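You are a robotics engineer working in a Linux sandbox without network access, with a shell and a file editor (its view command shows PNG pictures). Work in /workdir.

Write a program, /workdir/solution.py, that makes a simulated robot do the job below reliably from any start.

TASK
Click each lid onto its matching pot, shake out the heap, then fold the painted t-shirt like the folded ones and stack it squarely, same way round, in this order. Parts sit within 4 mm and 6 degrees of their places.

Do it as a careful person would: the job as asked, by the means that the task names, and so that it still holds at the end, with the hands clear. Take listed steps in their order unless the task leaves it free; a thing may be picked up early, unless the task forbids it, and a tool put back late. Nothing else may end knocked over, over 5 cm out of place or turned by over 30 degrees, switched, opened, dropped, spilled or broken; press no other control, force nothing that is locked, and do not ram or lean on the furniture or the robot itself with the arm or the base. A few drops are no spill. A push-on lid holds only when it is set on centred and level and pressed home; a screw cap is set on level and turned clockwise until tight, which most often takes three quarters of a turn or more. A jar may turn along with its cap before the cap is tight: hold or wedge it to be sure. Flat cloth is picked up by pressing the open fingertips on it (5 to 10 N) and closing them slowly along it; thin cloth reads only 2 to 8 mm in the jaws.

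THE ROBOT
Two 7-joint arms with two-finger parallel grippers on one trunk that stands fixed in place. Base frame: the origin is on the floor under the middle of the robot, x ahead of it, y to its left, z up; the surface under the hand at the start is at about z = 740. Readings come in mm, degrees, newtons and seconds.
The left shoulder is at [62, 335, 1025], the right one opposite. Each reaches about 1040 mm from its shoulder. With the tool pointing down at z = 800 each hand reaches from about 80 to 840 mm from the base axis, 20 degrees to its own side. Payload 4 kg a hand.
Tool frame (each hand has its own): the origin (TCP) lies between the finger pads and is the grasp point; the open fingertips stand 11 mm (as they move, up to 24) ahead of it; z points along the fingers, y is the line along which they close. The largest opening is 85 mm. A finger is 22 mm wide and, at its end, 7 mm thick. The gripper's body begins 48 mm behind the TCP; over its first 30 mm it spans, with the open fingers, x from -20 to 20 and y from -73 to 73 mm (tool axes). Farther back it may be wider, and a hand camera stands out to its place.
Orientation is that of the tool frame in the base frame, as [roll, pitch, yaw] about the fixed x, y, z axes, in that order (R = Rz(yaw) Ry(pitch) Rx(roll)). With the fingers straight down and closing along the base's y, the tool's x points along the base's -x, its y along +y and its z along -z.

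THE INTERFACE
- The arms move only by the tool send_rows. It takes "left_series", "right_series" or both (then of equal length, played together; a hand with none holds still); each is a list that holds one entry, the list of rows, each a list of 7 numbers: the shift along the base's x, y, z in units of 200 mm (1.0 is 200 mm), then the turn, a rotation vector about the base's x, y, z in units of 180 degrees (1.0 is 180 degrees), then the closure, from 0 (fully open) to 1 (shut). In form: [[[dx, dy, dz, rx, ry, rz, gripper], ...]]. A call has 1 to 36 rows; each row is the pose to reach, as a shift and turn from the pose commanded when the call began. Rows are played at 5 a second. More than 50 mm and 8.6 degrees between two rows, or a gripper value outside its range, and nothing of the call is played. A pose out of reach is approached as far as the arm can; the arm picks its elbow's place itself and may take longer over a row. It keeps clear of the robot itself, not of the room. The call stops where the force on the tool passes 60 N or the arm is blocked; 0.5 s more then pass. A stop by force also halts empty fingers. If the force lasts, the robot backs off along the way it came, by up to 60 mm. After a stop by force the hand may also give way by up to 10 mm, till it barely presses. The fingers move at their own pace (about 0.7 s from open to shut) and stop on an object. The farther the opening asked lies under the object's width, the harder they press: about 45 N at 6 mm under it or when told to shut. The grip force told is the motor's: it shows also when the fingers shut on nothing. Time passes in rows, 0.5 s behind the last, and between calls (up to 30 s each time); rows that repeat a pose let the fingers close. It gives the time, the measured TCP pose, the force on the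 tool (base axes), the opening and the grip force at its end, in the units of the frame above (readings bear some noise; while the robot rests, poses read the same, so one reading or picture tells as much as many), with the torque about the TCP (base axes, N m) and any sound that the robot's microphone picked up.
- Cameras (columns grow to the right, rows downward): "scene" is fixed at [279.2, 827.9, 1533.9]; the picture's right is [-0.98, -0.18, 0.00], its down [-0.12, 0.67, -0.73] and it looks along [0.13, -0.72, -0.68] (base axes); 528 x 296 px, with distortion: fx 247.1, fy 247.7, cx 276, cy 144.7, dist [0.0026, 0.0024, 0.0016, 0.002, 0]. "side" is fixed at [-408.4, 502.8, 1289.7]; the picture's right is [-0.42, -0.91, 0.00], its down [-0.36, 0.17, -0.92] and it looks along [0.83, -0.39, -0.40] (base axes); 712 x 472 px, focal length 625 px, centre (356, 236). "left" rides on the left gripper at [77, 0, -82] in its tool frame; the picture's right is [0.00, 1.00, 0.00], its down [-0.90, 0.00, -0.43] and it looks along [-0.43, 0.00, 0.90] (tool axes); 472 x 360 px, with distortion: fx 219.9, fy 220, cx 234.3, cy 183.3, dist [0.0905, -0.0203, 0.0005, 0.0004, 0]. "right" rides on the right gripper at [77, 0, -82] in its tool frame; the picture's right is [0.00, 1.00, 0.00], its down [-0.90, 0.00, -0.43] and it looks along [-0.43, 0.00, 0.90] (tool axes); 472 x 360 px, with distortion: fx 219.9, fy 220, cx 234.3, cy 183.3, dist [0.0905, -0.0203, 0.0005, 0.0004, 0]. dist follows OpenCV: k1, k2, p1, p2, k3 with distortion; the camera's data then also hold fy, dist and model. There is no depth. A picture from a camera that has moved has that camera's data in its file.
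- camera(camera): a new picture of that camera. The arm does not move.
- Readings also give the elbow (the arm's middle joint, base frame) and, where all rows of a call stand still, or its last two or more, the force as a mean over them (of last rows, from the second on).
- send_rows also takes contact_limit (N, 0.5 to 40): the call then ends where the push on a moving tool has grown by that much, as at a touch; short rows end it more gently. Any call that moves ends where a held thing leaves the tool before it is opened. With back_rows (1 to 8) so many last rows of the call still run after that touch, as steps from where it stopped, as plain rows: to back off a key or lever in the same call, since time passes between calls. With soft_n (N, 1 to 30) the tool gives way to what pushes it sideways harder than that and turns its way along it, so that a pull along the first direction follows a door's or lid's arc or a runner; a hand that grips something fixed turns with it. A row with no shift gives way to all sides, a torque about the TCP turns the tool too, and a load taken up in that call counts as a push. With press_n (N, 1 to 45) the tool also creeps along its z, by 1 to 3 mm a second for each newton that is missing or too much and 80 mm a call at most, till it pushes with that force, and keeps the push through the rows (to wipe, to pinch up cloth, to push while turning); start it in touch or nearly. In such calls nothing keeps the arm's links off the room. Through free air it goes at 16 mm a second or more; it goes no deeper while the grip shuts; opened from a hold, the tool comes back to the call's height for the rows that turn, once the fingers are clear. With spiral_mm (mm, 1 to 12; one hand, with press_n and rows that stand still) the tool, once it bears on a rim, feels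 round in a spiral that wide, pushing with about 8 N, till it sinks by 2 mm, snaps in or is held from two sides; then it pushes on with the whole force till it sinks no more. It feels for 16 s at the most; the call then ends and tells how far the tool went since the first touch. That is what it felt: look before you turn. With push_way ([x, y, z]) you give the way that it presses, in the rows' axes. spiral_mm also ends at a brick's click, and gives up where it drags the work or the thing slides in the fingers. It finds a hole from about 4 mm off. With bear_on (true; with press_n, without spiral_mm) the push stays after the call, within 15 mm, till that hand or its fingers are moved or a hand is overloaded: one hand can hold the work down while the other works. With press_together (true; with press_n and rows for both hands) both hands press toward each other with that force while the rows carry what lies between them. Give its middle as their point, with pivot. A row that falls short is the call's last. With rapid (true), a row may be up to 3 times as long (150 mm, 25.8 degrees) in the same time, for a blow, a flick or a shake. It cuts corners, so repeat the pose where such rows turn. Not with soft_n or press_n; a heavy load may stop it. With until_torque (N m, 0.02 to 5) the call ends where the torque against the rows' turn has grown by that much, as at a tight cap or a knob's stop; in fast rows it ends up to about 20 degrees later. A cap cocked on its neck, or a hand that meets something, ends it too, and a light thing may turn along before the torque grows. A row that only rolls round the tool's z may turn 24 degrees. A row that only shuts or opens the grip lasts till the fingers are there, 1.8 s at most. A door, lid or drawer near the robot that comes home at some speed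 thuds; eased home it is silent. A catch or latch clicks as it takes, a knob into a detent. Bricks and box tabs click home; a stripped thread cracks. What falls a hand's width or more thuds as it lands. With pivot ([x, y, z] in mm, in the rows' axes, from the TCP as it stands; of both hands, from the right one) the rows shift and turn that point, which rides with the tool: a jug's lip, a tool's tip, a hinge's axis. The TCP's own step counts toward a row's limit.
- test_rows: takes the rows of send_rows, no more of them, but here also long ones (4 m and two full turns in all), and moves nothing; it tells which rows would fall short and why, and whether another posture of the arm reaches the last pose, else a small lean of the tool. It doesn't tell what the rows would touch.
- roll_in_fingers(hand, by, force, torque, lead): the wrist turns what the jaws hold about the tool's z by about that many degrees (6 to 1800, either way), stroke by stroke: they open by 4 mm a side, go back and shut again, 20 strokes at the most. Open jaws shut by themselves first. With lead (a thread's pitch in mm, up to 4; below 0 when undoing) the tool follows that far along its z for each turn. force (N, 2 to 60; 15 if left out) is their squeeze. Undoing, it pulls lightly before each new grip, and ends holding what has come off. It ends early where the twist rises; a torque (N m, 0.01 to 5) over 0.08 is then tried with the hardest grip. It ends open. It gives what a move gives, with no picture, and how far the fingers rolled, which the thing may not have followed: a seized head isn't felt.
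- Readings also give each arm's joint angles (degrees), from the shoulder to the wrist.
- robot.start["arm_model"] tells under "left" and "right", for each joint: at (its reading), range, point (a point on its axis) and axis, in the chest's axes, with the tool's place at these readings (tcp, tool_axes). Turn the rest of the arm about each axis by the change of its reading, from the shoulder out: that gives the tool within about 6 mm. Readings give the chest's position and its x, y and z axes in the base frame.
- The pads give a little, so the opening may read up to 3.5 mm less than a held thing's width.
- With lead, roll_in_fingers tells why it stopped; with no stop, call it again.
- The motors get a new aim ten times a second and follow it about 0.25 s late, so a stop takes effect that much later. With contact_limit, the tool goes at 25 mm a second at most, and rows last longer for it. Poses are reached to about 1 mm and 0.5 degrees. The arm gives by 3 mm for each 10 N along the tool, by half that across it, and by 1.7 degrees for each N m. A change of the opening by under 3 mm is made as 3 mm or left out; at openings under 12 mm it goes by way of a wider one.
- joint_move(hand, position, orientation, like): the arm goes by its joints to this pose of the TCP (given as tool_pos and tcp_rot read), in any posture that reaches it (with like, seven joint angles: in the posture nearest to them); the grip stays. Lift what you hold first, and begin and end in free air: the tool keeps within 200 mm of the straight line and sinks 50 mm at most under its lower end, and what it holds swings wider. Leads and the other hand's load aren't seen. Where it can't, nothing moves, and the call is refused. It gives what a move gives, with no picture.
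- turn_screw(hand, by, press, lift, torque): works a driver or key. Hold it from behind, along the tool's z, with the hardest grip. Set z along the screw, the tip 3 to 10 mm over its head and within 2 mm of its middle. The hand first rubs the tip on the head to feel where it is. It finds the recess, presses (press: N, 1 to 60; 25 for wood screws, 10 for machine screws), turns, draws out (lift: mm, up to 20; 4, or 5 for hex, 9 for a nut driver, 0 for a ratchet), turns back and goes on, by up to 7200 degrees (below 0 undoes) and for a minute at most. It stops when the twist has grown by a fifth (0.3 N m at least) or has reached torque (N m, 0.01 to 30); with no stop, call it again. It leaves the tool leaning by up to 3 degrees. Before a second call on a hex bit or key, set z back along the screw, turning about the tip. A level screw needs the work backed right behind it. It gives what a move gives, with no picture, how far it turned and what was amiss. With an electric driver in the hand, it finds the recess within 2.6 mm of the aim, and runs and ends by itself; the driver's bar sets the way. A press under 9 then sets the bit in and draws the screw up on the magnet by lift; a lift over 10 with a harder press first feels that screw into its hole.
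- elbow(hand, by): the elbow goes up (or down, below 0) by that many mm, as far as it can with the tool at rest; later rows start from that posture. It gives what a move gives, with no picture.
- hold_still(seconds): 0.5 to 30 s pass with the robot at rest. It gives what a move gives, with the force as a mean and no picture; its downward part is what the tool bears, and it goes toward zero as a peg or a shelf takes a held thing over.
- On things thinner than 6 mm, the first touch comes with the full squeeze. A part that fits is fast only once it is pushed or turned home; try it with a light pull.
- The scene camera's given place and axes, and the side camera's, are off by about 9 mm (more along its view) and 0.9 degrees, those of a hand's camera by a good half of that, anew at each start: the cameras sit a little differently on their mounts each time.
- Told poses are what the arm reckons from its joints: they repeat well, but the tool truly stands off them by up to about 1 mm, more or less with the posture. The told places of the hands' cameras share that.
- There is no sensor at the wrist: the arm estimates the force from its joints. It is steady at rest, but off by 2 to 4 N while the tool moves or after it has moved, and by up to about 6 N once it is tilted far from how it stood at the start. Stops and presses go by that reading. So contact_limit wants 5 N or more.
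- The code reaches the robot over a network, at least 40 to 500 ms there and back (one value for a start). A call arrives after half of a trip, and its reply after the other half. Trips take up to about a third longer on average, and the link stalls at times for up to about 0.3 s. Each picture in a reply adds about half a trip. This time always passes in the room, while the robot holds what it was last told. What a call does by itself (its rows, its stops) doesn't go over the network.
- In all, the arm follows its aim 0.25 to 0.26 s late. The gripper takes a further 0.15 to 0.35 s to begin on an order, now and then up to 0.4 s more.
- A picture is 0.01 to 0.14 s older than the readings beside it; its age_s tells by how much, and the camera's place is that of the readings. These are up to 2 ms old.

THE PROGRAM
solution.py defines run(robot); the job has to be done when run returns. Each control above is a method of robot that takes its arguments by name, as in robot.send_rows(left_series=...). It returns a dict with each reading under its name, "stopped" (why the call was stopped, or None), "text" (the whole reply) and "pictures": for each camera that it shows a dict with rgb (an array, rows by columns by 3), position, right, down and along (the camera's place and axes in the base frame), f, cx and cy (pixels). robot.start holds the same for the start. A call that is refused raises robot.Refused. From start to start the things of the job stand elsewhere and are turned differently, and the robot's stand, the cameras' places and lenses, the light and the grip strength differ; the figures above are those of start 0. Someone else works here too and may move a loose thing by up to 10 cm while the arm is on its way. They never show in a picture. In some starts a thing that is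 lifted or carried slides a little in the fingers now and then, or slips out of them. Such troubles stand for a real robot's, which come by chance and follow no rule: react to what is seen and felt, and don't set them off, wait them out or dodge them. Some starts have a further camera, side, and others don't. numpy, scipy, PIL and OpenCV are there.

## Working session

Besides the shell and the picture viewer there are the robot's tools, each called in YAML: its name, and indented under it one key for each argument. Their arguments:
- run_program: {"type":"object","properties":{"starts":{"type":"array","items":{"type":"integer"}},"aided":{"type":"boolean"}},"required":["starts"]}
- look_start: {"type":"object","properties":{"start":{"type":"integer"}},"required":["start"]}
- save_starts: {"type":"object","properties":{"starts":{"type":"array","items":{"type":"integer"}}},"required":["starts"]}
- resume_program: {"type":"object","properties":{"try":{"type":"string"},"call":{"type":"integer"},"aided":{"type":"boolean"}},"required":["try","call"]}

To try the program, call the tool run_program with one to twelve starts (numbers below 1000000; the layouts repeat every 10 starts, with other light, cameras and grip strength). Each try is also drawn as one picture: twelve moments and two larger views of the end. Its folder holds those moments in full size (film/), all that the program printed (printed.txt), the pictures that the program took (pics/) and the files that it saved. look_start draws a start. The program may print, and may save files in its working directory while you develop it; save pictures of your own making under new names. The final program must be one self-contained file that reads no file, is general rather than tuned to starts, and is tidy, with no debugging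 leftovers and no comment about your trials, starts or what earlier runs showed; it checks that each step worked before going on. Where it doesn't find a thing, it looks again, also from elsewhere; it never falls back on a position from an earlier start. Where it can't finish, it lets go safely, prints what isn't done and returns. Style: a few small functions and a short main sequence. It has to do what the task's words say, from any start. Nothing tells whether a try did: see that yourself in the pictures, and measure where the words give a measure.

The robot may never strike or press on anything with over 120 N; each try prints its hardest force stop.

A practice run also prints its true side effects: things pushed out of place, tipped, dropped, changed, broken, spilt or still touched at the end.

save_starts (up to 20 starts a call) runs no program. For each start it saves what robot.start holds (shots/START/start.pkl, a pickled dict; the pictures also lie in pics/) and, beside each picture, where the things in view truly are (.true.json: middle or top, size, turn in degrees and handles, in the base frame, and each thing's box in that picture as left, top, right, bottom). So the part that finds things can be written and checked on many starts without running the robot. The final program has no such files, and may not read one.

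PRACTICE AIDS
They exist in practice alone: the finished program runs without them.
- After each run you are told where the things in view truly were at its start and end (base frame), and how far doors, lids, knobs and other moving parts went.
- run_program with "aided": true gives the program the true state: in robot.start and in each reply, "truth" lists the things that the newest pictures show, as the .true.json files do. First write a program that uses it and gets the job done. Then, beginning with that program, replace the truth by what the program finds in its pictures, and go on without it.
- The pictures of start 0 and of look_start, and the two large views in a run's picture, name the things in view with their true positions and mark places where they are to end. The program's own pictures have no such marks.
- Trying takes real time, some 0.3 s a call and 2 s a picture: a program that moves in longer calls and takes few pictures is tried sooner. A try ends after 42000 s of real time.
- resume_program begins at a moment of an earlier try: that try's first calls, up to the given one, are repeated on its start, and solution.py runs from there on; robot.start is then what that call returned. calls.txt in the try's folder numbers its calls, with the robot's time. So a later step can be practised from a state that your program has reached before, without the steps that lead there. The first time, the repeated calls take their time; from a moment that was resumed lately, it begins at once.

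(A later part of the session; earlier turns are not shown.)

```bash
cd /workdir && cat src/a_head.py src/b_arms.py src/c_pics.py src/d_discs.py
```

```text
"""Cap the paint pots, shake out the t-shirt, fold it and stack it on the pile.

Lengths are in mm and angles in degrees, in the base frame. A hand's pose is the array
[x, y, z, yaw, lean_x, lean_y, gap]: the tool points down, is turned by yaw (at 0 its
camera is on the far side and it closes along y), then leans to point toward (lean_x, lean_y).
"""
from contextlib import suppress

import cv2
import numpy as np
from scipy import ndimage
from scipy.optimize import least_squares
from scipy.spatial.transform import Rotation

TABLE = 740.0
LEFT, RIGHT = HANDS = ("left", "right")
SIDE, OTHER = {LEFT: 1, RIGHT: -1}, {LEFT: RIGHT, RIGHT: LEFT}
SHOULDER = {LEFT: np.array([62.0, 335.0, 1025.0]), RIGHT: np.array([62.0, -335.0, 1025.0])}
UPPER_ARM, FOREARM, WRIST_BACK, WRIST_RANGE, WRIST_BEND = 421.0, 314.0, 310.0, (256.0, 700.0), 106.0
CAMERA_IN_TOOL = np.array([77.0, 0.0, -82.0])
OPEN = 85.0


class Trouble(Exception):
    """A step did not work."""


# ---------------------------------------------------------------- geometry

def unit(v):
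    return np.asarray(v, float) / max(np.linalg.norm(v), 1e-9)


def heading(degrees):
    return np.array([np.cos(np.radians(degrees)), np.sin(np.radians(degrees))])


def bearing(v):
    return np.degrees(np.arctan2(v[1], v[0]))


def turned(points, degrees):
    c, s = heading(degrees)
    return np.asarray(points, float) @ np.array([[c, s], [-s, c]])


def nearest_turn(degrees, wanted, period=360):
    return wanted + (degrees - wanted + period / 2) % period - period / 2


def tilt(lean):
    return Rotation.from_rotvec([lean[1], -lean[0], 0], degrees=True)


def attitude(yaw, lean):
    return tilt(lean) * Rotation.from_euler("xz", [180, yaw], degrees=True)


def pose(place, yaw=0.0, lean=(0, 0), gap=OPEN):
    return np.array([*place, yaw, *lean, gap], float)


def pose_of(place, rotation, gap):
    way = rotation.apply([0, 0, 1.0])
    lean = unit(way[:2]) * np.degrees(np.arccos(np.clip(-way[2], -1, 1)))
    return pose(place, bearing((tilt(lean).inv() * rotation).apply([1.0, 0, 0])), lean, gap)


def but(old, by=(0, 0, 0), **changes):
    """A pose like `old`, shifted and with the named entries replaced."""
    entries = dict(x=0, y=1, z=2, xy=slice(0, 2), yaw=3, lean=slice(4, 6), gap=6)
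    new = old.copy()
    for name, value in changes.items():
        new[entries[name]] = value
    new[:3] += by
    return new


def pointing(lean):
    down, level = heading(np.hypot(*lean))
    return np.r_[level * unit(lean), -down]


def tip_ahead(gap):
    """How far the fingertips stand ahead of the TCP at this opening."""
    return np.sqrt(57 ** 2 - (gap / 2 - 5) ** 2) - 32.6


def overreach(hand, place, lean):
    """By how much the wrist would be too far out or too bent (above 0), or too near the shoulder (below 0)."""
    way = pointing(lean)
    wrist = place - WRIST_BACK * way - SHOULDER[hand]
    reach = np.linalg.norm(wrist)
    droop = np.arccos(np.clip((reach ** 2 + FOREARM ** 2 - UPPER_ARM ** 2) / (2 * reach * FOREARM), -1, 1))
    slope = np.arcsin(wrist[2] / reach) - droop
    bend = np.degrees(np.arccos(np.clip(way @ np.r_[np.cos(slope) * unit(wrist[:2]), np.sin(slope)], -1, 1)))
    return reach - np.clip(reach, *WRIST_RANGE) + 4 * max(0, bend - WRIST_BEND)


def reachable_lean(hand, place, lean=(0, 0)):
    """The lean nearest to the wanted one that keeps the wrist within easy reach."""
    lean, outward = np.array(lean, float), unit((place - SHOULDER[hand])[:2])
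    for _ in range(60):
        excess = overreach(hand, place, lean)
        if abs(excess) < 1 or np.hypot(*lean) > 90:
            break
        lean += outward * np.clip(excess / 8, -5, 5)
    return lean


def reachable(hand, goal):
    return but(goal, lean=reachable_lean(hand, goal[:3], goal[4:6]))


def view_of(hand, target, distance, yaw=0.0, lean=(0, 0)):
    """A pose that shows the target in the part of the picture that the fingers leave free."""
    for _ in range(3):
        turn = attitude(yaw, lean)
        place = target - turn.apply(distance * np.array([-0.18, 0, 0.983]) + CAMERA_IN_TOOL)
        lean = reachable_lean(hand, place, lean)
    return pose(place, yaw, lean)


# ---------------------------------------------------------------- the arms

PARKED = {LEFT: pose([380, 600, 1120], 0, (10, 10)), RIGHT: pose([420, -300, 1120], 0, (10, 0))}


class Arms:
    """Moves the hands through poses and takes their pictures."""

    def __init__(self, robot):
        self.robot, self.readings = robot, robot.start
        self.grip = {hand: OPEN if self.gap(hand) > 80 else 0.0 for hand in HANDS}
        self.heard = []
        self.mounts = {hand: np.zeros(6) for hand in HANDS}

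    def gap(self, hand):
        return self.readings[hand + "_finger_gap"]

    def holders(self):
        """The hands that are shut on cloth."""
        return [hand for hand in HANDS if self.grip[hand] == 0 and self.gap(hand) > 1.2]

    def rotation(self, hand):
        return Rotation.from_euler("xyz", self.readings[hand + "_tcp_rot"], degrees=True)

    def at(self, hand):
        return pose_of(self.readings[hand + "_tool_pos"], self.rotation(hand), self.grip[hand])

    def order(self, control, **arguments):
        try:
            self.readings = getattr(self.robot, control)(**arguments)
        except self.robot.Refused as refusal:
            raise Trouble(f"the robot refused a move: {refusal}")

    def play(self, rows, **options):
        """Send poses as rows, 36 to a call; returns why the robot stopped, or None."""
        for first in range(0, len(next(iter(rows.values()))), 36):
            series, grips = {}, {}
            for hand, poses in rows.items():
                place, undo, poses = self.at(hand)[:3], self.rotation(hand).inv(), poses[first:first + 36]
                series[hand + "_series"] = [[np.r_[(p[:3] - place) / 200, (attitude(p[3], p[4:6]) * undo).as_rotvec() / np.pi,
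                                                   1 - p[6] / OPEN].tolist() for p in poses]]
                grips[hand] = poses[-1][6]
            self.order("send_rows", **series, **options)
            self.grip.update(grips)
            self.heard += [line for line in self.readings["text"].splitlines() if line.startswith("heard")]
            if self.readings["stopped"]:
                return self.readings["stopped"]

    def move(self, ways, step=45, **options):
        """Lead each hand through its poses, the hands in step, by at most `step` mm a row."""
        ways = {hand: [self.at(hand)] + [reachable(hand, p) for p in np.atleast_2d(way)] for hand, way in ways.items()}
        legs, rapid = max(map(len, ways.values())) - 1, bool(np.max(step) > 45)
        rows = {hand: [] for hand in ways}
        for leg, pace in enumerate(np.broadcast_to(step, legs)):
            ends = {hand: (way[min(leg, len(way) - 1)], way[min(leg + 1, len(way) - 1)]) for hand, way in ways.items()}
            count = max(max(np.linalg.norm((b - a)[:3]) / pace, np.linalg.norm((b - a)[3:6]) / (16 if rapid else 5.5), 1)
                        for a, b in ends.values())
            for hand, (a, b) in ends.items():
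                rows[hand] += [reachable(hand, but(p, gap=b[6])) for p in np.linspace(a, b, int(np.ceil(count)) + 1)[1:]]
        stop = self.play(rows, rapid=rapid, **options)
        if not options:
            self.settle({hand: way[-1] for hand, way in ways.items()}, stop)
        return stop

    def settle(self, goals, stop):
        """Make up what a hand that started under load fell short by; anything worse is trouble."""
        missed = max(np.linalg.norm(self.at(hand)[:3] - goal[:3]) for hand, goal in goals.items())
        if stop or missed > 45:
            raise Trouble(f"a hand did not get where it was sent: {stop or 'out of reach'}")
        if missed > 10:
            note("short", missed, goals)
            self.play({hand: [goal] for hand, goal in goals.items()}, rapid=True)

    def raise_elbow(self, hand):
        """Bring an elbow that has swung out back over the line from shoulder to wrist."""
        now = self.at(hand)
        sideways = unit(np.cross([0, 0, 1], now[:3] - WRIST_BACK * pointing(now[4:6]) - SHOULDER[hand]))
        swing = (self.readings[hand + "_elbow"] - SHOULDER[hand]) @ sideways
        note("elbow", hand, round(swing), self.readings[hand + "_elbow"], now.round().tolist(), self.readings[hand + "_joint angles"])
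        if abs(swing) > 130 or (hand == RIGHT and swing < -55):
            with suppress(Trouble):
                self.order("elbow", hand=hand, by=200)
            note("raised", self.readings[hand + "_elbow"], self.readings["t"])

    def twist(self, hand):
        """How far the upper arm has wound itself up."""
        return abs(self.readings[hand + "_joint angles"][2])

    def unwind(self, hand, goal):
        """Go to a pose in the posture that has the elbow on top and leaves the wrist free to turn both ways."""
        way = bearing(goal[:3] - SHOULDER[hand])
        with suppress(Trouble):
            self.order("joint_move", hand=hand, position=goal[:3].tolist(),
                       orientation=attitude(goal[3], goal[4:6]).as_euler("xyz", degrees=True).tolist(),
                       like=[float(-SIDE[hand] * way), 25, 0, 75, 0, 60, float(SIDE[hand] * (way - goal[3]))])
        note("unwound", hand, self.readings["t"], self.readings[hand + "_joint angles"])

    def travel(self, ways, clear=TABLE + 190, step=90):
        """Go quickly to a pose, over everything that stands on the table; a stretched arm needs longer to brake."""
        def raised(low):
            return but(low, z=max(low[2], clear))

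        for hand, goal in ways.items():
            if hand == RIGHT and goal[1] < -200 and self.twist(hand) > 25:  # wound up, it would swing its elbow at the wall
                self.move({hand: raised(self.at(hand))})
                self.unwind(hand, reachable(hand, raised(goal)))
            self.raise_elbow(hand)
        stretched = any(np.linalg.norm(goal[:3] - SHOULDER[hand]) > 800 for hand, goal in ways.items())
        self.move({hand: [raised(self.at(hand)), raised(goal), goal] for hand, goal in ways.items()},
                  np.minimum(step, [90, 60, 25]) if stretched else step)

    def park(self, hand):
        with suppress(Trouble):
            self.travel({hand: PARKED[hand]})
            if self.twist(hand) < 60:
                return
        self.unwind(hand, PARKED[hand])
        self.settle({hand: PARKED[hand]}, None)

    def picture(self, hand):
        self.robot.hold_still(seconds=0.5)
        picture = self.robot.camera(camera=hand)["pictures"][hand]
        return remounted(dict(picture, hand=hand, gap=self.gap(hand)), self.mounts[hand])

    def look(self, hand, target, distance, yaw=0.0, lean=(0, 0), clear=TABLE + 190):
        self.travel({hand: view_of(hand, target, distance, yaw, lean)}, clear)
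        return self.picture(hand)


# ---------------------------------------------------------------- pictures

def remounted(picture, mount):
    """The picture with its camera shifted (mm) and turned (degrees) in its own axes."""
    axes = np.array([picture["right"], picture["down"], picture["along"]])
    right, down, along = Rotation.from_rotvec(mount[3:], degrees=True).as_matrix().T @ axes
    return dict(picture, position=picture["position"] + mount[:3] @ axes, right=right, down=down, along=along)


def project(picture, points):
    """The pixels of points in the base frame; far off the picture for what it cannot show."""
    offset = points - picture["position"]
    depth = np.maximum(offset @ picture["along"], 1e-3)
    x, y = offset @ picture["right"] / depth, offset @ picture["down"] / depth
    k1, k2, p1, p2, _ = picture["dist"]
    r2 = x * x + y * y
    grow = 1 + k1 * r2 + k2 * r2 * r2
    u = picture["f"] * (x * grow + 2 * p1 * x * y + p2 * (r2 + 2 * x * x)) + picture["cx"]
    v = picture["fy"] * (y * grow + p1 * (r2 + 2 * y * y) + 2 * p2 * x * y) + picture["cy"]
    return np.where((r2 < 2.5)[..., None], np.stack([u, v], -1), -1e4)


def rays_of(picture, pixels):
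    """Unit vectors from the camera through these pixels."""
    lens = np.array([[picture["f"], 0, picture["cx"]], [0, picture["fy"], picture["cy"]], [0, 0, 1]])
    flat = cv2.undistortPoints(np.float64(pixels).reshape(-1, 1, 2), lens, np.array(picture["dist"]))[:, 0]
    rays = flat @ [picture["right"], picture["down"]] + picture["along"]
    return rays / np.linalg.norm(rays, axis=1, keepdims=True)


def sample(image, pixels):
    """The image's values at these pixels, NaN outside it."""
    pixels = pixels.astype(np.float32)
    return cv2.remap(image, pixels[..., 0], pixels[..., 1], cv2.INTER_LINEAR, borderValue=[np.nan] * 4)


def without_fingers(picture, image):
    """The image with NaN where the camera's own gripper may stand in the way."""
    hidden = np.zeros(image.shape[:2], np.uint8)
    for side in (-1, 1):
        slide = (OPEN - picture["gap"]) / 2
        finger = np.array([[13, 39 - slide, tip_ahead(picture["gap"]) + 4], [-16, 39 - slide, tip_ahead(picture["gap"]) + 4],
                           [13, 56 - slide, tip_ahead(picture["gap"]) + 4], [-16, 39 - slide, -25], [16, 66 - slide, -15],
                           [22, 80 - slide / 2, -35], [22, 80, -62], [22, 20, -62], [-16, 20, -50]]) * [1, side, 1]
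        offset = finger - CAMERA_IN_TOOL
        depth = offset @ [-0.43, 0, 0.90]
        pixels = np.column_stack([offset[:, 1], offset @ [-0.90, 0, -0.43]]) / depth[:, None]
        pixels = pixels * picture["f"] * 1.04 + [picture["cx"], picture["cy"]]
        cv2.fillConvexPoly(hidden, cv2.convexHull(pixels.astype(np.int32)), 1)
    hidden[-12:] = 1
    image = image.astype(np.float32)
    image[cv2.dilate(hidden, np.ones((23, 23), np.uint8)) > 0] = np.nan
    return image


class Plan:
    """A top view of a part of the table, with rows along x and columns along y."""

    def __init__(self, low, high, step=2.0):
        self.low, self.step = np.array(low, float), step
        self.xy = np.dstack(np.mgrid[low[0]:high[0]:step, low[1]:high[1]:step])

    def of(self, picture, image, z):
        return sample(image, project(picture, np.dstack([self.xy, np.full(self.xy.shape[:2], z)])))

    def place(self, cells):
        return self.low + self.step * np.asarray(cells, float)

    def best(self, values):
        return self.place(np.unravel_index(np.argmax(values), values.shape))

    def at(self, values, places):
        cells = (np.asarray(places) - self.low) / self.step
        return ndimage.map_coordinates(values, np.moveaxis(cells, -1, 0), order=1, mode="nearest")


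def mean_of_views(maps):
    """The mean over the views that show each cell, and the number of these views."""
    count = np.isfinite(maps).sum(0)
    return (np.nansum(maps, 0) / np.maximum(count, 1)).astype(np.float32), count


# ---------------------------------------------------------------- finding lids and pots

PAINTS = {"red": (1.0, -1.0, 0.0, -0.09), "yellow": (0.0, 1.0, -1.0, -0.10), "blue": (-3.0, 0.0, 3.0, 0.0)}
LEVELS = ((0.12, 0.17, np.inf), (0.06, 0.10, 0.17), (0.02, 0.045, 0.10))
LID_RADIUS, LID_HEIGHT, PAINT_RADIUS = 19.2, 12.0, 14.0
CIRCLE = heading(np.arange(0, 360, 10.0)).T


class Disc:
    """The top of a lid or the paint in a pot's mouth; a tool along its axis has its lean."""

    def __init__(self, colour, is_lid, centre, lean=(0, 0)):
        self.colour, self.is_lid, self.centre, self.lean = colour, is_lid, np.array(centre, float), np.array(lean, float)
        self.upturned = False

    def is_low(self):
        """Whether it lies too low to be a part of the paint set."""
        return self.centre[2] < TABLE + 34

    def rim(self, centre, lean, swell=0.0):
        radius = (LID_RADIUS if self.is_lid else PAINT_RADIUS) + swell
        return centre + radius * CIRCLE @ (tilt(lean).as_matrix().T)[:2]


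def paint_strength(picture, colour):
    rgb = cv2.GaussianBlur(picture["rgb"].astype(np.float32), (0, 0), 0.6)
    share = rgb / (rgb.sum(2, keepdims=True) + 25)
    strength = {name: share @ np.float32(w[:3]) + w[3] for name, w in PAINTS.items()}
    strength["red"] -= np.maximum(strength["yellow"], 0)
    return cv2.morphologyEx(strength[colour], cv2.MORPH_OPEN, np.ones((3, 3)))


def round_patches(picture, colour):
    """For each round patch of this colour, paled by glare or not: the camera's place, the ray to it and the angle it spans."""
    strength = paint_strength(picture, colour)
    for edge_level, palest, strongest in LEVELS:
        for contour in cv2.findContours(np.uint8(strength > edge_level), cv2.RETR_LIST, cv2.CHAIN_APPROX_NONE)[0]:
            (column, row), sides, _ = cv2.minAreaRect(contour)
            is_round = min(sides) > max(6, 0.45 * max(sides)) and cv2.contourArea(contour) > 0.7 * np.prod(sides)
            if is_round and palest < strength[int(row), int(column)] <= strongest:
                rays = rays_of(picture, contour)
                middle = unit(rays.mean(0))
                yield picture["position"], middle, 2 * np.arccos((rays @ middle).min())


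def meeting_point(patches, guess):
    """The point nearest to the rays that pass the guess closely."""
    rays = [(eye, np.eye(3) - np.outer(ray, ray)) for eye, ray, _ in patches if np.linalg.norm(np.cross(guess - eye, ray)) < 10]
    rays.append((guess, 0.02 * np.eye(3)))
    return np.linalg.solve(sum(across for _, across in rays), sum(across @ eye for eye, across in rays))


def spot_disc(pictures, colour, is_lid, other=None):
    """Where the views agree on a round patch of this colour, size and height, or None."""
    radius, heights = (LID_RADIUS, np.r_[6:16:3, 42:52:3]) if is_lid else (PAINT_RADIUS, np.r_[38:62:3])
    patches = [patch for picture in pictures for patch in round_patches(picture, colour) if patch[1][2] < -0.3]
    if other:
        patches = [patch for patch in patches if np.linalg.norm(np.cross(other.centre - patch[0], patch[1])) > 20]
    if not patches:
        return None
    places = np.array([eye + ray * (TABLE + h - eye[2]) / ray[2] for eye, ray, _ in patches for h in heights])
    score = 0
    for eye, ray, span in patches:
        miss = np.linalg.norm(np.cross(places - eye, ray), axis=1)
        size = span * np.linalg.norm(places - eye, axis=1) / (2 * radius)
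        score += np.exp(-(miss / 14) ** 2 - ((size - 1) / 0.18) ** 2)
    if score.max() > 0.5 * min(2, len(pictures)):
        return Disc(colour, is_lid, meeting_point(patches, places[np.argmax(score)]) + [0, 0, is_lid * LID_HEIGHT / 2])


def looks_hollow(pictures, lid):
    """Whether the lid shows the shaded wall of its inside."""
    rings = np.array([lid.rim(lid.centre, lid.lean, -inset) for inset in (4, 6, 8, 11, 14)])
    faces = [sample(np.float32(picture["rgb"]), project(picture, rings)).sum(2) for picture in pictures]
    note("hollow?", lid.colour, np.round([np.percentile(face, 5) / np.percentile(face, 60) for face in faces], 2))
    return np.median([np.percentile(face, 5) / np.percentile(face, 60) for face in faces]) < 0.68


def disc_outline(picture, disc):
    """Pixels on the first sharp edge round the disc's middle, or None where this view shows no such face."""
    rgb, expected = without_fingers(picture, picture["rgb"]), project(picture, disc.rim(disc.centre, disc.lean))
    middle, size = expected.mean(0), np.ptp(expected, axis=0).max() / 2
    if expected.min() < -50:
        return None
    steps = np.arange(0, 1.7 * size + 3, 0.25)
    for _ in range(3):
        rays = sample(rgb, middle + CIRCLE[:, None] * steps[:, None])
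        slope = np.linalg.norm(ndimage.gaussian_filter1d(rays, 2.5, axis=1, order=1), axis=2)
        slope = np.nan_to_num(slope, nan=-1.0)
        sharp = slope > np.maximum(0.35 * np.median(slope.max(1)), 1.0)
        peaks = sharp[:, 1:-1] & (slope[:, 1:-1] >= slope[:, :-2]) & (slope[:, 1:-1] > slope[:, 2:]) & (slope[:, 2:] > 0)
        edge = (middle + CIRCLE * steps[np.argmax(peaks, 1) + 1, None])[peaks.any(1)]
        if len(edge) < 28:
            return None
        middle = edge.mean(0)
    shape = expected - expected.mean(0)
    misfit = ((edge - middle) @ CIRCLE.T - (shape @ CIRCLE.T).max(0)).max(1)
    return edge if np.percentile(np.abs(misfit), 80) < 0.2 * size else None


def outline_error(picture, rim, edge):
    """How many pixels each edge point lies outside the picture of the rim."""
    return (edge @ CIRCLE.T - (project(picture, rim) @ CIRCLE.T).max(0)).max(1)


def fit_discs(pictures, loose, in_set, calibrate=False):
    """Fit the discs to their outlines; those in the set share one axis. Returns the mounts' corrections, or None."""
    discs = loose + in_set
    seen = [(p, i, edge) for p in pictures for i, d in enumerate(discs) if (edge := disc_outline(p, d)) is not None]
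    if any(sum(i == k for _, i, _ in seen) < 2 for k in range(len(discs))):
        return None
    groups = [min(i, len(loose)) for i in range(len(discs))]
    start = [np.ravel([d.centre for d in discs]), np.zeros(2 * max(groups) + 2), np.zeros(2), np.zeros(12 * calibrate)]
    cuts = np.cumsum([len(part) for part in start[:-1]])

    def unpack(x):
        centres, leans, swell, mounts = np.split(x, cuts)
        return centres.reshape(-1, 3), leans.reshape(-1, 2), swell, dict(zip(HANDS, mounts.reshape(-1, 6)))

    def errors(x):
        centres, leans, swell, mounts = unpack(x)
        rims = [d.rim(c, leans[g], swell[int(d.is_lid)]) for d, c, g in zip(discs, centres, groups)]
        cameras = {id(p): remounted(p, mounts[p["hand"]]) if mounts else p for p in pictures}
        terms = [outline_error(cameras[id(p)], rims[i], edge) for p, i, edge in seen]
        pots = np.array([c for d, c in zip(discs, centres) if not d.is_lid]).reshape(-1, 3)
        terms.append(3 * np.diff(pots @ pointing(leans[-1])))
        terms += [mount * np.repeat([0.1, 1.0], 3) for mount in mounts.values()]
        return np.concatenate(terms + [swell, 0.02 * leans.ravel()])

    start = np.concatenate(start)
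    fit = least_squares(errors, start, bounds=(start - 30, start + 30), loss="soft_l1", f_scale=0.4, ftol=1e-4, max_nfev=40)
    centres, leans, _, mounts = unpack(fit.x)
    for disc, centre, group in zip(discs, centres, groups):
        disc.centre = centre
        disc.lean = np.zeros(2) if disc.is_low() and np.hypot(*leans[group]) < 6 else leans[group]
    return mounts
```

```bash
cd /workdir && cat src/e_lids.py m_final.py
```

```text
# ---------------------------------------------------------------- capping the pots

SEARCH_PLACES = ((510, 450), (750, 450), (470, 150), (750, 100))
AROUND = ((-80, (-10, -25)), (0, (-20, 0)), (80, (-10, 25)), (130, (-10, 0)))
CLOSE_BY = ((-60, (-12, -20)), (0, (-25, 0)), (60, (-12, 20)))
SEAT_HEIGHT, LID_GAP, LID_GRIP = 6.0, 56.0, 28.0
FREE_PLACE, LOW_AND_SLOW = (520, 70), (TABLE + 92, 25)


def wide_views(arms):
    return (arms.look(LEFT, np.array([*place, TABLE]), 450) for place in SEARCH_PLACES)


def look_all_round(arms, middle, distance):
    pictures = [arms.look(LEFT, middle, distance + 100)] + [arms.look(LEFT, middle, distance, yaw, lean) for yaw, lean in AROUND]
    arms.park(LEFT)
    pictures += [arms.look(RIGHT, middle, distance + 100, yaw, lean) for yaw, lean in ((10, (10, 35)), (80, (5, 35)))]
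    arms.park(RIGHT)
    return pictures


def spot_paints(pictures):
    """The lids and the pots that the pictures show, both by colour."""
    lids = {colour: lid for colour in PAINTS if (lid := spot_disc(pictures, colour, True))}
    return lids, {colour: pot for colour in PAINTS if (pot := spot_disc(pictures, colour, False, lids.get(colour)))}


def calibrate(arms, pictures, lids, pots):
    """Make the discs' places exact, and with them how the hands' cameras sit on their mounts; returns whether that worked."""
    for _ in range(2):
        mounts = fit_discs(pictures, lids, pots, calibrate=True)
        if mounts is None:
            return False
        pictures = [remounted(picture, mounts[picture["hand"]]) for picture in pictures]
        arms.mounts = {hand: arms.mounts[hand] + mounts[hand] for hand in HANDS}
    return True


def survey_paints(arms):
    """Find the lids and the pots from all round; returns both by colour."""
    for picture in wide_views(arms):
        lids, pots = spot_paints([picture])
        for distance in (300, 370, 260):
            if len(lids) + len(pots) < 3:
                break
            pictures = look_all_round(arms, np.mean([disc.centre for disc in (*lids.values(), *pots.values())], 0), distance)
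            lids, pots = spot_paints(pictures)
            if len(lids) == len(pots) == len(PAINTS) and calibrate(arms, pictures, [*lids.values()], [*pots.values()]):
                return lids, pots
    raise Trouble("a lid or a pot is not to be seen")


def tool_over(disc, hold, height, gap):
    """The pose whose fingertips, shut on a lid with the hold's yaw and pitch, have its top at this height over the disc."""
    yaw, pitch = hold
    rotation = tilt(disc.lean) * Rotation.from_euler("yxz", [pitch, 180, yaw], degrees=True)
    middle = disc.centre - (height - LID_HEIGHT / 2) * pointing(disc.lean)
    return pose_of(middle - rotation.apply([0, 0, tip_ahead(2 * LID_RADIUS) - 3.5 + 9 * heading(abs(pitch))[1]]), rotation, gap)


def best_hold(lid, pot, others):
    """How to turn the hand on the lid so that it reaches both places and has room for its fingers."""
    def cost(hold):
        yaw, pitch = hold
        ends = [tool_over(lid, hold, 0, LID_GAP), tool_over(pot, hold, SEAT_HEIGHT, LID_GAP)]
        across = heading(yaw + 90)
        room = min(np.linalg.norm((lid.centre - other.centre)[:2] + side * across)
                   for side in (-45, 45) for other in [pot, *others])
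        return (abs(pitch) + 0.03 * abs(yaw) + 0.4 * abs(across @ lid.lean) + max(0, 60 - room)
                + 3 * sum(abs(overreach(LEFT, end[:3], end[4:6])) for end in ends))

    return min(((yaw, pitch) for yaw in range(-110, 111, 10) for pitch in range(-30, 31, 5)), key=cost)


def still_there(picture, disc, within=2.5):
    eye, body = picture["position"], disc.centre + disc.is_lid * LID_HEIGHT / 2 * pointing(disc.lean)
    misses = [np.linalg.norm(np.cross(body - eye, ray)) for _, ray, _ in round_patches(picture, disc.colour)]
    edge = disc_outline(picture, disc)
    if edge is not None:
        misses.append(np.linalg.norm(np.cross(disc.centre - eye, unit(rays_of(picture, edge).mean(0)))))
    return min(misses, default=np.inf) < within


def measure(pictures, disc):
    """Make the disc's place exact, or mark a lid as upturned; returns whether the pictures allow either."""
    disc.upturned = disc.is_lid and disc.is_low() and looks_hollow(pictures[:3], disc)
    return disc.upturned or fit_discs(pictures, [disc], []) is not None


def locate(arms, old, other=None):
    """Measure a lid or a pot anew from close by; if it has gone, search ever wider for it, passing over the other."""
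    place, within, other = (old.centre, 4, other) if old.is_low() else (old.centre, 11, None)
    for attempt in range(5):
        pictures = [arms.look(LEFT, place, 220, yaw, lean, TABLE + 160) for yaw, lean in CLOSE_BY]
        if attempt:
            pictures += [arms.look(LEFT, place, 380, yaw, lean) for yaw, lean in AROUND[:3]]
        disc = Disc(old.colour, old.is_lid, old.centre, old.lean)
        if sum(still_there(picture, old, within) for picture in pictures) >= 2 and measure(pictures, disc):
            note("stayed", disc.colour, disc.is_lid, attempt, disc.upturned, disc.centre.round(1), (disc.centre - old.centre).round(1), disc.lean.round(1))
            return disc
        disc = spot_disc(pictures, old.colour, old.is_lid, other)
        if attempt and not disc:
            disc = next(filter(None, (spot_disc([picture], old.colour, old.is_lid, other) for picture in wide_views(arms))), None)
        if disc and np.linalg.norm(disc.centre[:2] - place[:2]) > 45:
            place = disc.centre
        elif disc and measure(pictures, disc):
            note("found", disc.colour, disc.is_lid, attempt, disc.upturned, disc.centre.round(1), (disc.centre - old.centre).round(1), disc.lean.round(1))
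            return disc
    raise Trouble(f"the {old.colour} {'lid' if old.is_lid else 'pot'} is not to be found")


def hover_over(arms, disc, hover, other=None):
    """Go to the pose `hover(disc)` and see that the disc still lies there; returns it as last measured."""
    moved = True
    for _ in range(4):
        arms.travel({LEFT: hover(disc)}, *(LOW_AND_SLOW if holds_lid(arms, LEFT) else (TABLE + 120, 90)))
        if not moved or still_there(arms.picture(LEFT), disc):
            return disc
        old, disc = disc, locate(arms, disc, other)
        moved = np.linalg.norm(disc.centre - old.centre) > 2.5
    raise Trouble(f"the {disc.colour} things do not lie still")


def holds_lid(arms, hand):
    return arms.grip[hand] == LID_GRIP and abs(arms.gap(hand) - 2 * LID_RADIUS) < 3.5


def check_lid_held(arms, hand=LEFT):
    if not holds_lid(arms, hand):
        raise Trouble("the lid is not in the fingers")


def grasp_lid(arms, hand, lid, hold):
    down = tool_over(lid, hold, 0, LID_GAP)
    arms.move({hand: [tool_over(lid, hold, 12, LID_GAP), down, down, but(down, gap=LID_GRIP)]}, step=[20, 6, 6, 6])
    note("grasp", hand, hold, arms.gap(hand), arms.readings[hand + "_force"], arms.readings[hand + "_elbow"])
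    check_lid_held(arms, hand)


def release_lid(arms, hand, disc, hold):
    arms.move({hand: [but(arms.at(hand), gap=LID_GAP)] * 2 + [tool_over(disc, hold, 50, LID_GAP)]}, step=25)


def pick_lid(arms, lid, pot, others):
    """Take the lid by its side; returns how the hand is turned on it."""
    lid = hover_over(arms, lid, lambda disc: tool_over(disc, best_hold(disc, pot, others), 50, LID_GAP), pot)
    hold = best_hold(lid, pot, others)
    grasp_lid(arms, LEFT, lid, hold)
    arms.move({LEFT: tool_over(lid, hold, 40, LID_GRIP)}, step=20)
    check_lid_held(arms)
    return hold


def turn_over(arms, colour, hold):
    """Pass an upturned lid to the right hand, which lays it down the right way up; returns it as it lies there."""
    given, taken = (Disc(colour, True, (560, 230 + side * LID_HEIGHT / 2, TABLE + 190), (0, -90 * side)) for side in (1, -1))
    laid, offer, crosswise = Disc(colour, True, (*FREE_PLACE, TABLE + LID_HEIGHT + 1)), (15, hold[1]), (75, -30)
    arms.travel({LEFT: tool_over(given, offer, 0, LID_GRIP), RIGHT: pose([520, -40, TABLE + 240], 45, (0, 45), LID_GAP)})
    for distance in (130, 60):
        arms.travel({RIGHT: tool_over(taken, crosswise, distance, LID_GAP)})
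    grasp_lid(arms, RIGHT, taken, crosswise)
    snap(arms)
    release_lid(arms, LEFT, given, offer)
    arms.park(LEFT)
    arms.travel({RIGHT: tool_over(laid, crosswise, 15, LID_GRIP)})
    arms.move({RIGHT: tool_over(laid, crosswise, 0, LID_GRIP)}, step=6)
    release_lid(arms, RIGHT, laid, crosswise)
    arms.park(RIGHT)
    return laid


def free_hands(arms):
    """Open and withdraw both hands; a lid that they hold is first lowered onto the free middle of the table."""
    for hand in (RIGHT, LEFT):
        with suppress(Trouble):
            if holds_lid(arms, hand) and not holds_lid(arms, OTHER[hand]):
                arms.travel({hand: pose([*FREE_PLACE, TABLE + 55], arms.at(hand)[3], gap=LID_GRIP)}, *LOW_AND_SLOW)
                arms.move({hand: but(arms.at(hand), z=TABLE + 15)}, step=10, contact_limit=6)
            empty = but(arms.at(hand), gap=max(LID_GAP, arms.grip[hand]))
            arms.move({hand: [empty, empty, but(empty, by=-50 * pointing(empty[4:6]))]}, step=25)
            arms.park(hand)


def put_lid(arms, pot, hold):
    """Set the lid on the pot, centred and level, and let go of it; returns the pot as last measured."""
    pot = hover_over(arms, pot, lambda disc: but(tool_over(disc, hold, 36, LID_GRIP), by=(*(-42 * heading(hold[0])), 0)))
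    arms.move({LEFT: [tool_over(pot, hold, 36, LID_GRIP)] + [tool_over(pot, hold, 19, LID_GRIP)] * 2}, step=15)
    check_lid_held(arms)
    arms.play({LEFT: [arms.at(LEFT)] * 7}, press_n=10, push_way=pointing(pot.lean).tolist())
    note("set", np.round(arms.at(LEFT)[:3] - tool_over(pot, hold, 0, LID_GRIP)[:3], 1), arms.readings["left_force"], arms.heard)
    release_lid(arms, LEFT, pot, hold)
    return pot


def snapped(arms):
    return any("snap" in sound or "click" in sound for sound in arms.heard)


def press_lid(arms, lid):
    """Press on the lid's middle with the shut fingertips, harder and harder, until it snaps."""
    axis, yaw = pointing(lid.lean), arms.at(LEFT)[3]
    lean = reachable_lean(LEFT, lid.centre + [0, 0, tip_ahead(0)], lid.lean)
    above, near = (pose(lid.centre - clear * axis - tip_ahead(0) * pointing(lean), yaw, lean, 0) for clear in (40, 5))
    arms.travel({LEFT: above}, TABLE + 120)
    arms.move({LEFT: [above, near]}, step=15)
    for force in (18, 30, 45):
        if not snapped(arms):
            arms.play({LEFT: [arms.at(LEFT)] * 8}, press_n=force, push_way=axis.tolist())
            note("press", force, np.round(arms.at(LEFT)[:3] - near[:3], 1), arms.readings["left_force"], arms.heard)
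    for _ in range(3):
        if not snapped(arms) and np.linalg.norm(arms.readings["left_force"]) < 53:
            arms.play({LEFT: [but(arms.at(LEFT), by=2.0 * axis)] * 3})
            note("deeper", np.round(arms.at(LEFT)[:3] - near[:3], 1), arms.readings["left_force"], arms.heard)
    arms.move({LEFT: above}, step=15)
    arms.move({LEFT: but(above, gap=OPEN, by=(0, 0, 30))})


def sits_on(lid, pot):
    """Whether the lid is level, and either centred on the pot or so far down on it that the pot must have shifted along."""
    offset = lid.centre - pot.centre
    centred = np.linalg.norm(np.cross(offset, pointing(pot.lean))) < 4
    note("sits", offset.round(1), (lid.lean - pot.lean).round(1))
    return -5 < offset[2] < (14 if centred else 9) and np.hypot(*lid.lean - pot.lean) < 14


def cap_pot(arms, lid, pot, others):
    """Returns the lid as it sits on the pot."""
    pot = locate(arms, pot)
    lid = locate(arms, lid, pot)
    for _ in range(6):
        arms.heard.clear()
        try:
            hold = pick_lid(arms, lid, pot, others)
            fail_once(lid)
            if lid.upturned or flip_once(lid):
                lid = turn_over(arms, lid.colour, hold)
            else:
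                pot = put_lid(arms, pot, hold)
                lid = Disc(lid.colour, True, pot.centre - SEAT_HEIGHT * pointing(pot.lean), pot.lean)
        except Trouble as trouble:
            print(f"Trying again, as {trouble}.")
            free_hands(arms)
        lid = locate(arms, lid, pot)
        if sits_on(lid, pot) and not snapped(arms):
            press_lid(arms, lid)
            lid = locate(arms, lid, pot)
        if snapped(arms) and not lid.is_low():
            return lid
    raise Trouble(f"the {lid.colour} lid does not click on")


def cap_pots(arms, lids, pots):
    for colour in PAINTS:
        others = [discs[other] for discs in (lids, pots) for other in PAINTS if other != colour]
        lids[colour] = cap_pot(arms, lids[colour], pots[colour], others)
        print(f"The {colour} lid has clicked on.")
    arms.park(LEFT)


# ---------------------------------------------------------------- the job

def run(robot):
    arms, undone = Arms(robot), ["capping the pots", "shaking out, folding and stacking the shirt"]
    try:
        arms.unwind(LEFT, view_of(LEFT, np.array([*SEARCH_PLACES[0], TABLE]), 450))
        arms.unwind(RIGHT, PARKED[RIGHT])
        lids, pots = survey_paints(arms)
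        cap_pots(arms, lids, pots)
        undone.pop(0)
        put_shirt_away(arms, Bench(arms, [*lids.values(), *pots.values()]))
    except Trouble as trouble:
        print(f"Not done: {'; '.join(undone)}, as {trouble}.")
        with suppress(Trouble):
            clear_hands(arms, FREE_PLACE) if arms.holders() else free_hands(arms)
```

```bash
cd /workdir && cat src/f_cloth_view.py src/g_cloth_moves.py
```

```text
# ---------------------------------------------------------------- seeing cloth

# Half the outline of the flat shirt: across from its middle line, and down from the collar's top.
NECK, COLLAR, COLLAR_BASE, SHOULDER_POINT = (0, 16), (50, 0), (56, 16), (132, 46)
CUFF_TOP, HEM_CORNER, HEM = (245, 123), (155, 435), (0, 435)
HEM_PART = [HEM, HEM_CORNER, (153, 330)]
TOP_PART = [NECK, (30, 12), COLLAR, COLLAR_BASE, SHOULDER_POINT, (150, 58)]
WORKTOP = Plan((200, -760), (1040, 620), 2.5)


def disk(mm):
    return cv2.getStructuringElement(cv2.MORPH_ELLIPSE, (2 * round(mm / WORKTOP.step) + 1,) * 2)


def grown(mask, mm):
    return (cv2.dilate if mm > 0 else cv2.erode)(np.uint8(mask), disk(abs(mm))) > 0


def opened(mask, mm):
    """The mask without its parts that are thinner than a disk of this radius; below 0, without such gaps."""
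    return grown(grown(mask, -mm), mm)


def largest(mask):
    labels, _ = ndimage.label(mask)
    return labels == 1 + np.argmax(np.bincount(labels.ravel(), minlength=2)[1:])


def hull_of(mask):
    corners = cv2.convexHull(np.argwhere(mask)[:, ::-1].astype(np.int32)) if mask.any() else np.zeros((1, 2), np.int32)
    return cv2.fillConvexPoly(np.zeros(mask.shape, np.uint8), corners, 1) > 0


def depth_in(mask):
    """For each cell, how far inside the mask it lies (below 0 outside)."""
    inside, outside = (cv2.distanceTransform(np.uint8(part), cv2.DIST_L2, 5) for part in (mask, ~mask))
    return WORKTOP.step * (inside - outside + 0.5 - mask)


def tints(picture):
    """How much warmer, greener and brighter than the bare table each pixel is; where red is clipped, green stands in for it."""
    rgb = cv2.GaussianBlur(without_fingers(picture, picture["rgb"]), (0, 0), 0.6)
    red, green, blue = cv2.split(np.log(rgb + 4))
    values = np.dstack([red - blue, green - blue, green - (red + blue) / 2, green])
    table = Plan((330, -480), (980, 480), 10).of(picture, values, TABLE)
    wood = table[table[..., 0] > np.nanpercentile(table[..., 0], 80) - 0.1]
    warmth, yellowness, greenness, brightness = cv2.split(values - np.median(wood, axis=0))
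    return np.where(rgb[..., 0] > 245, np.maximum(warmth, 1.6 * yellowness), warmth), greenness, brightness


class TopView:
    """What lies on the table, seen from above as if it lay at one height."""

    def __init__(self, pictures, z=TABLE + 3):
        maps = np.array([[WORKTOP.of(picture, tint, z) for tint in tints(picture)] for picture in pictures])
        (warmth, green, brightness), (count, *_) = mean_of_views(maps)
        self.printed = green > 0.13
        self.sky = opened((warmth < -0.33) & (brightness < -0.25), 3)
        pale = (warmth < -0.12) & grown(opened(warmth < -0.165, 3), 8) | self.printed | (green < -0.15)
        self.table = hull_of(largest(opened((count > 0) & ~pale, 10)))
        self.things = opened(ndimage.binary_fill_holes(opened(pale & grown(self.table, -12), -3)), 5)


def outline_of(mask):
    return WORKTOP.place(max(cv2.findContours(np.uint8(mask), cv2.RETR_EXTERNAL, cv2.CHAIN_APPROX_NONE)[0], key=len)[:, 0, ::-1])


def both_sides(half):
    """Points every 5 mm along a half outline and its mirror image, and their normals."""
    half = np.array(half, float)
    legs = [np.linspace(a, b, max(2, int(np.linalg.norm(b - a) / 5)), endpoint=False) for a, b in zip(half, half[1:])]
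    points = np.vstack(legs)
    normals = np.vstack([[turned(unit(leg[1] - leg[0]), 90)] * len(leg) for leg in legs])
    normals *= np.sign(normals[0] @ (points[0] - [0, 220]))
    return np.vstack([points, points * [-1, 1]]), np.vstack([normals, normals * [-1, 1]])


class Frame:
    """Where a shirt lies: the place of its collar's top and the bearing from hem to collar."""

    def __init__(self, origin, bearing_up):
        self.origin, self.bearing = np.array(origin, float), bearing_up
        self.up, self.across = heading(bearing_up), heading(bearing_up + 90)

    def place(self, points):
        return self.origin + np.asarray(points, float) @ [self.across, -self.up]

    def local(self, places):
        return (np.asarray(places) - self.origin) @ np.transpose([self.across, -self.up])


def match_outline(mask, half, most_turn):
    """Lay a part of the shirt's outline on the mask's edge, turned by so much at most; returns its frame and its mean miss."""
    depth, edge = depth_in(mask), outline_of(mask)
    points, normals = both_sides(half)

    def misses(x):
        frame = Frame(x[:2], x[2])
        inner, outer = (WORKTOP.at(depth, frame.place((points + side * normals) * [x[3], 1])) for side in (-6, 6))
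        return np.r_[(inner + outer) / 2, (inner - outer - 12) / 2]

    guesses = []
    for i in range(0, len(edge), 3):
        along = bearing(edge[(i + 22) % len(edge)] - edge[i - 22])
        for up in (along - 90, along + 90):
            if abs(nearest_turn(up, 0)) < most_turn:
                guesses.append(np.r_[edge[i] + half[0][1] * heading(up), up, 0.97])
    guesses.sort(key=lambda x: np.minimum(np.abs(misses(x)), 25).mean())
    bounds = [-np.inf] * 3 + [0.86], [np.inf] * 3 + [1.03]
    fit = min((least_squares(misses, x, bounds=bounds, x_scale=[3, 3, 1, 0.02], loss="soft_l1", f_scale=3, ftol=1e-3)
               for x in guesses[:8]), key=lambda f: f.cost)
    return Frame(fit.x[:2], nearest_turn(fit.x[2], 0)), 2 * np.abs(fit.fun).mean()


def half_widths(mask, frame, side, rows):
    """How far from the middle line the mask reaches on one side, at these distances below the collar."""
    across, down = frame.local(outline_of(mask)).T
    return np.array([(side * across[np.abs(down - row) < 10]).max(initial=0) for row in rows])


def ends_of(mask, frame):
    """How far below the frame's origin the mask begins and ends, near the middle line."""
    across, down = frame.local(outline_of(mask)).T
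    down = down[np.abs(across) < 75]
    return down.min(initial=np.inf), down.max(initial=-np.inf)


def area(mask):
    return mask.sum() * WORKTOP.step ** 2


# ---------------------------------------------------------------- handling cloth

PINCH_GAP = 36.0
HAND_CORNERS = np.array([[x, side * y, z] for side in (-1, 1)
                         for x, y, z in ((100, 45, -85), (0, 62, -40), (0, 48, -250), (-48, 0, -250))])


def pinch_pose(hand, place, yaw, slant=0, z=TABLE, gap=PINCH_GAP):
    """Both open fingertips on the cloth, the tool leaning across them by the slant, or as nearly as it reaches."""
    for lean in sorted(range(-48, 49, 2), key=lambda lean: abs(lean - slant)):
        tip = attitude(yaw, lean * heading(yaw)).apply([np.clip(-lean, -9, 9), 0, tip_ahead(gap)])
        goal = pose([*place, z] - tip, yaw, lean * heading(yaw), gap)
        if abs(overreach(hand, goal[:3], goal[4:6])) < 1:
            return goal


def easy_pinch(hand, place, yaw, wall, period=180, lean=(0, 0)):
    """A pinch with this yaw, give or take the period, and this lean, as nearly as reach and the wall allow."""
    def cost(goal):
        corners = goal[:3] + attitude(goal[3], goal[4:6]).apply(HAND_CORNERS)
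        cramped = max(0, wall + 20 - corners[:, 1].min(), TABLE + 25 - corners[:, 2].min())
        awkward = max(0, abs(goal[3] - bearing(place - SHOULDER[hand][:2])) - 135)
        unlike = 0.5 * abs(nearest_turn(goal[3] - yaw, 0, period)) + np.hypot(*goal[4:6] - lean)
        return unlike + awkward + 2 * cramped + 0.02 * abs(goal[3] - 15 * SIDE[hand])

    turns = nearest_turn(yaw, 0, 15) + np.arange(-120, 121, 15)
    goals = [pinch_pose(hand, place, turn, slant) for turn in turns for slant in (-24, -12, 0, 12, 24)]
    return min((goal for goal in goals if goal is not None), key=cost, default=None)


def check_held(arms, hands):
    if not set(hands) <= set(arms.holders()):
        raise Trouble("the cloth is not in the fingers")


def jaw_rows(start, gaps, still):
    """Poses in which the fingertips stay level and the finger on the side `still` stays in its place."""
    closing = heading(start[3] + 90)
    aside, ahead = np.r_[closing * np.sign(closing @ still), 0], pointing(start[4:6])
    return [but(start, gap=gap, by=(start[6] - gap) / 2 * aside + (tip_ahead(start[6]) - tip_ahead(gap)) * ahead)
            for gap in gaps]


def pinch(arms, goals, still=(0, 0), forces=(7, 9, 10), wait=4):
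    """Press the open fingertips on the cloth for so many rows and close them along it; harder where they catch none."""
    if not goals or any(goal is None for goal in goals.values()):
        raise Trouble("the shirt is out of reach")
    if list(goals) == [RIGHT] and goals[RIGHT][1] < -300:  # turning the hand swings the elbow: do it away from the wall
        arms.travel({RIGHT: but(goals[RIGHT], y=-150, z=TABLE + 250)})
    arms.travel({hand: but(goal, by=(0, 0, 50)) for hand, goal in goals.items()}, TABLE + 150)
    empty, gap = list(goals), max(goal[6] for goal in goals.values())
    for force in forces:
        arms.move({hand: [but(goals[hand], by=(0, 0, 20)), but(goals[hand], by=(0, 0, 8))] for hand in empty}, step=30)
        gaps = [gap] * wait + [*np.linspace(gap, 0, int(gap / 8) + 1), 0, 0]
        arms.play({hand: jaw_rows(arms.at(hand), gaps, still) for hand in empty}, press_n=force, push_way=[0, 0, -1])
        note("pinch", arms.readings["t"], *[(h, g.round().tolist(), (arms.at(h) - g)[:3].round(1).tolist(), arms.gap(h), arms.readings[h + "_force"]) for h, g in goals.items() if h in empty], arms.readings["stopped"])
        snap(arms)
        empty = [hand for hand in empty if hand not in arms.holders()]
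        if not empty:
            return
        let_go(arms, empty)
    raise Trouble("the fingers do not catch the cloth")


def let_go(arms, hands, outward=(0, 0), sweep=0):
    """Open the fingers outward, push the pinched ridge over by the sweep and lift clear."""
    def way(hand):
        opening = jaw_rows(arms.at(hand), (12, 24, PINCH_GAP, PINCH_GAP), np.negative(outward))
        return opening + [but(opening[-1], by=(*np.multiply(sweep, outward), up)) for up in (0, 70)]

    arms.move({hand: way(hand) for hand in hands}, step=[12] * 5 + [45])


def shake(arms, hands):
    swings = [(0, 0, 70), (0, 0, -50)] * 2 + [(-60, 0, 0), (50, 0, 0), (-50, 0, 0), (0, 0, 0), (0, 0, 0)]
    arms.play({hand: [reachable(hand, but(arms.at(hand), by=by)) for by in swings] for hand in hands}, rapid=True)
    note("shaken", arms.readings["t"], [arms.gap(h) for h in hands])
    snap(arms)
    check_held(arms, hands)


def hang(arms, places, height):
    """Lift what the hands hold until it hangs free under these places."""
    turn = nearest_turn(90 - bearing(arms.at(LEFT) - arms.at(RIGHT)), 0)
    yaws = {hand: np.clip(arms.at(hand)[3] + turn, -110, 110) if len(places) == 2 else 0 for hand in places}
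    arms.move({hand: [but(arms.at(hand), by=(0, 0, 130)), pose([*place, height], yaws[hand], (20, 0), 0)]
               for hand, place in places.items()}, step=[45, 60])


def lay(arms, ends, way, length, z=TABLE + 35, drag=1.2):
    """Let hanging cloth touch the table and draw it out flat, the hands ending over these places."""
    back = np.r_[-drag * length * heading(way), length]
    low = {hand: pose([*end, z], arms.at(hand)[3], (0, 0), 0) for hand, end in ends.items()}
    arms.move({hand: [but(goal, by=back + [0, 0, 15]), but(goal, by=back), goal] for hand, goal in low.items()}, step=[60, 10, 42])
    note("laid", arms.readings["t"], [arms.gap(h) for h in ends])
    snap(arms)


def withdraw(arms, hand):
    """Let go of any cloth, take the hands away from each other and park this one."""
    def aside(which, least):
        now = arms.at(which)
        return [but(now, by=(0, 0, 30)), but(now, y=SIDE[which] * max(SIDE[which] * now[1], least), z=max(now[2], TABLE + 220))]

    if arms.grip[hand] == 0:
        let_go(arms, [hand])
    with suppress(Trouble):
        arms.move({hand: aside(hand, 250), OTHER[hand]: aside(OTHER[hand], 100)})
    arms.park(hand)


def clear_hands(arms, place):
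    """Withdraw both hands, leaving at this place whatever cloth they hold."""
    first, last = sorted(HANDS, key=arms.holders().count)
    withdraw(arms, first)
    if arms.holders():
        hang(arms, {last: place}, TABLE + 450)
        arms.move({last: but(arms.at(last), by=(80, 0, -370))})
    withdraw(arms, last)
```

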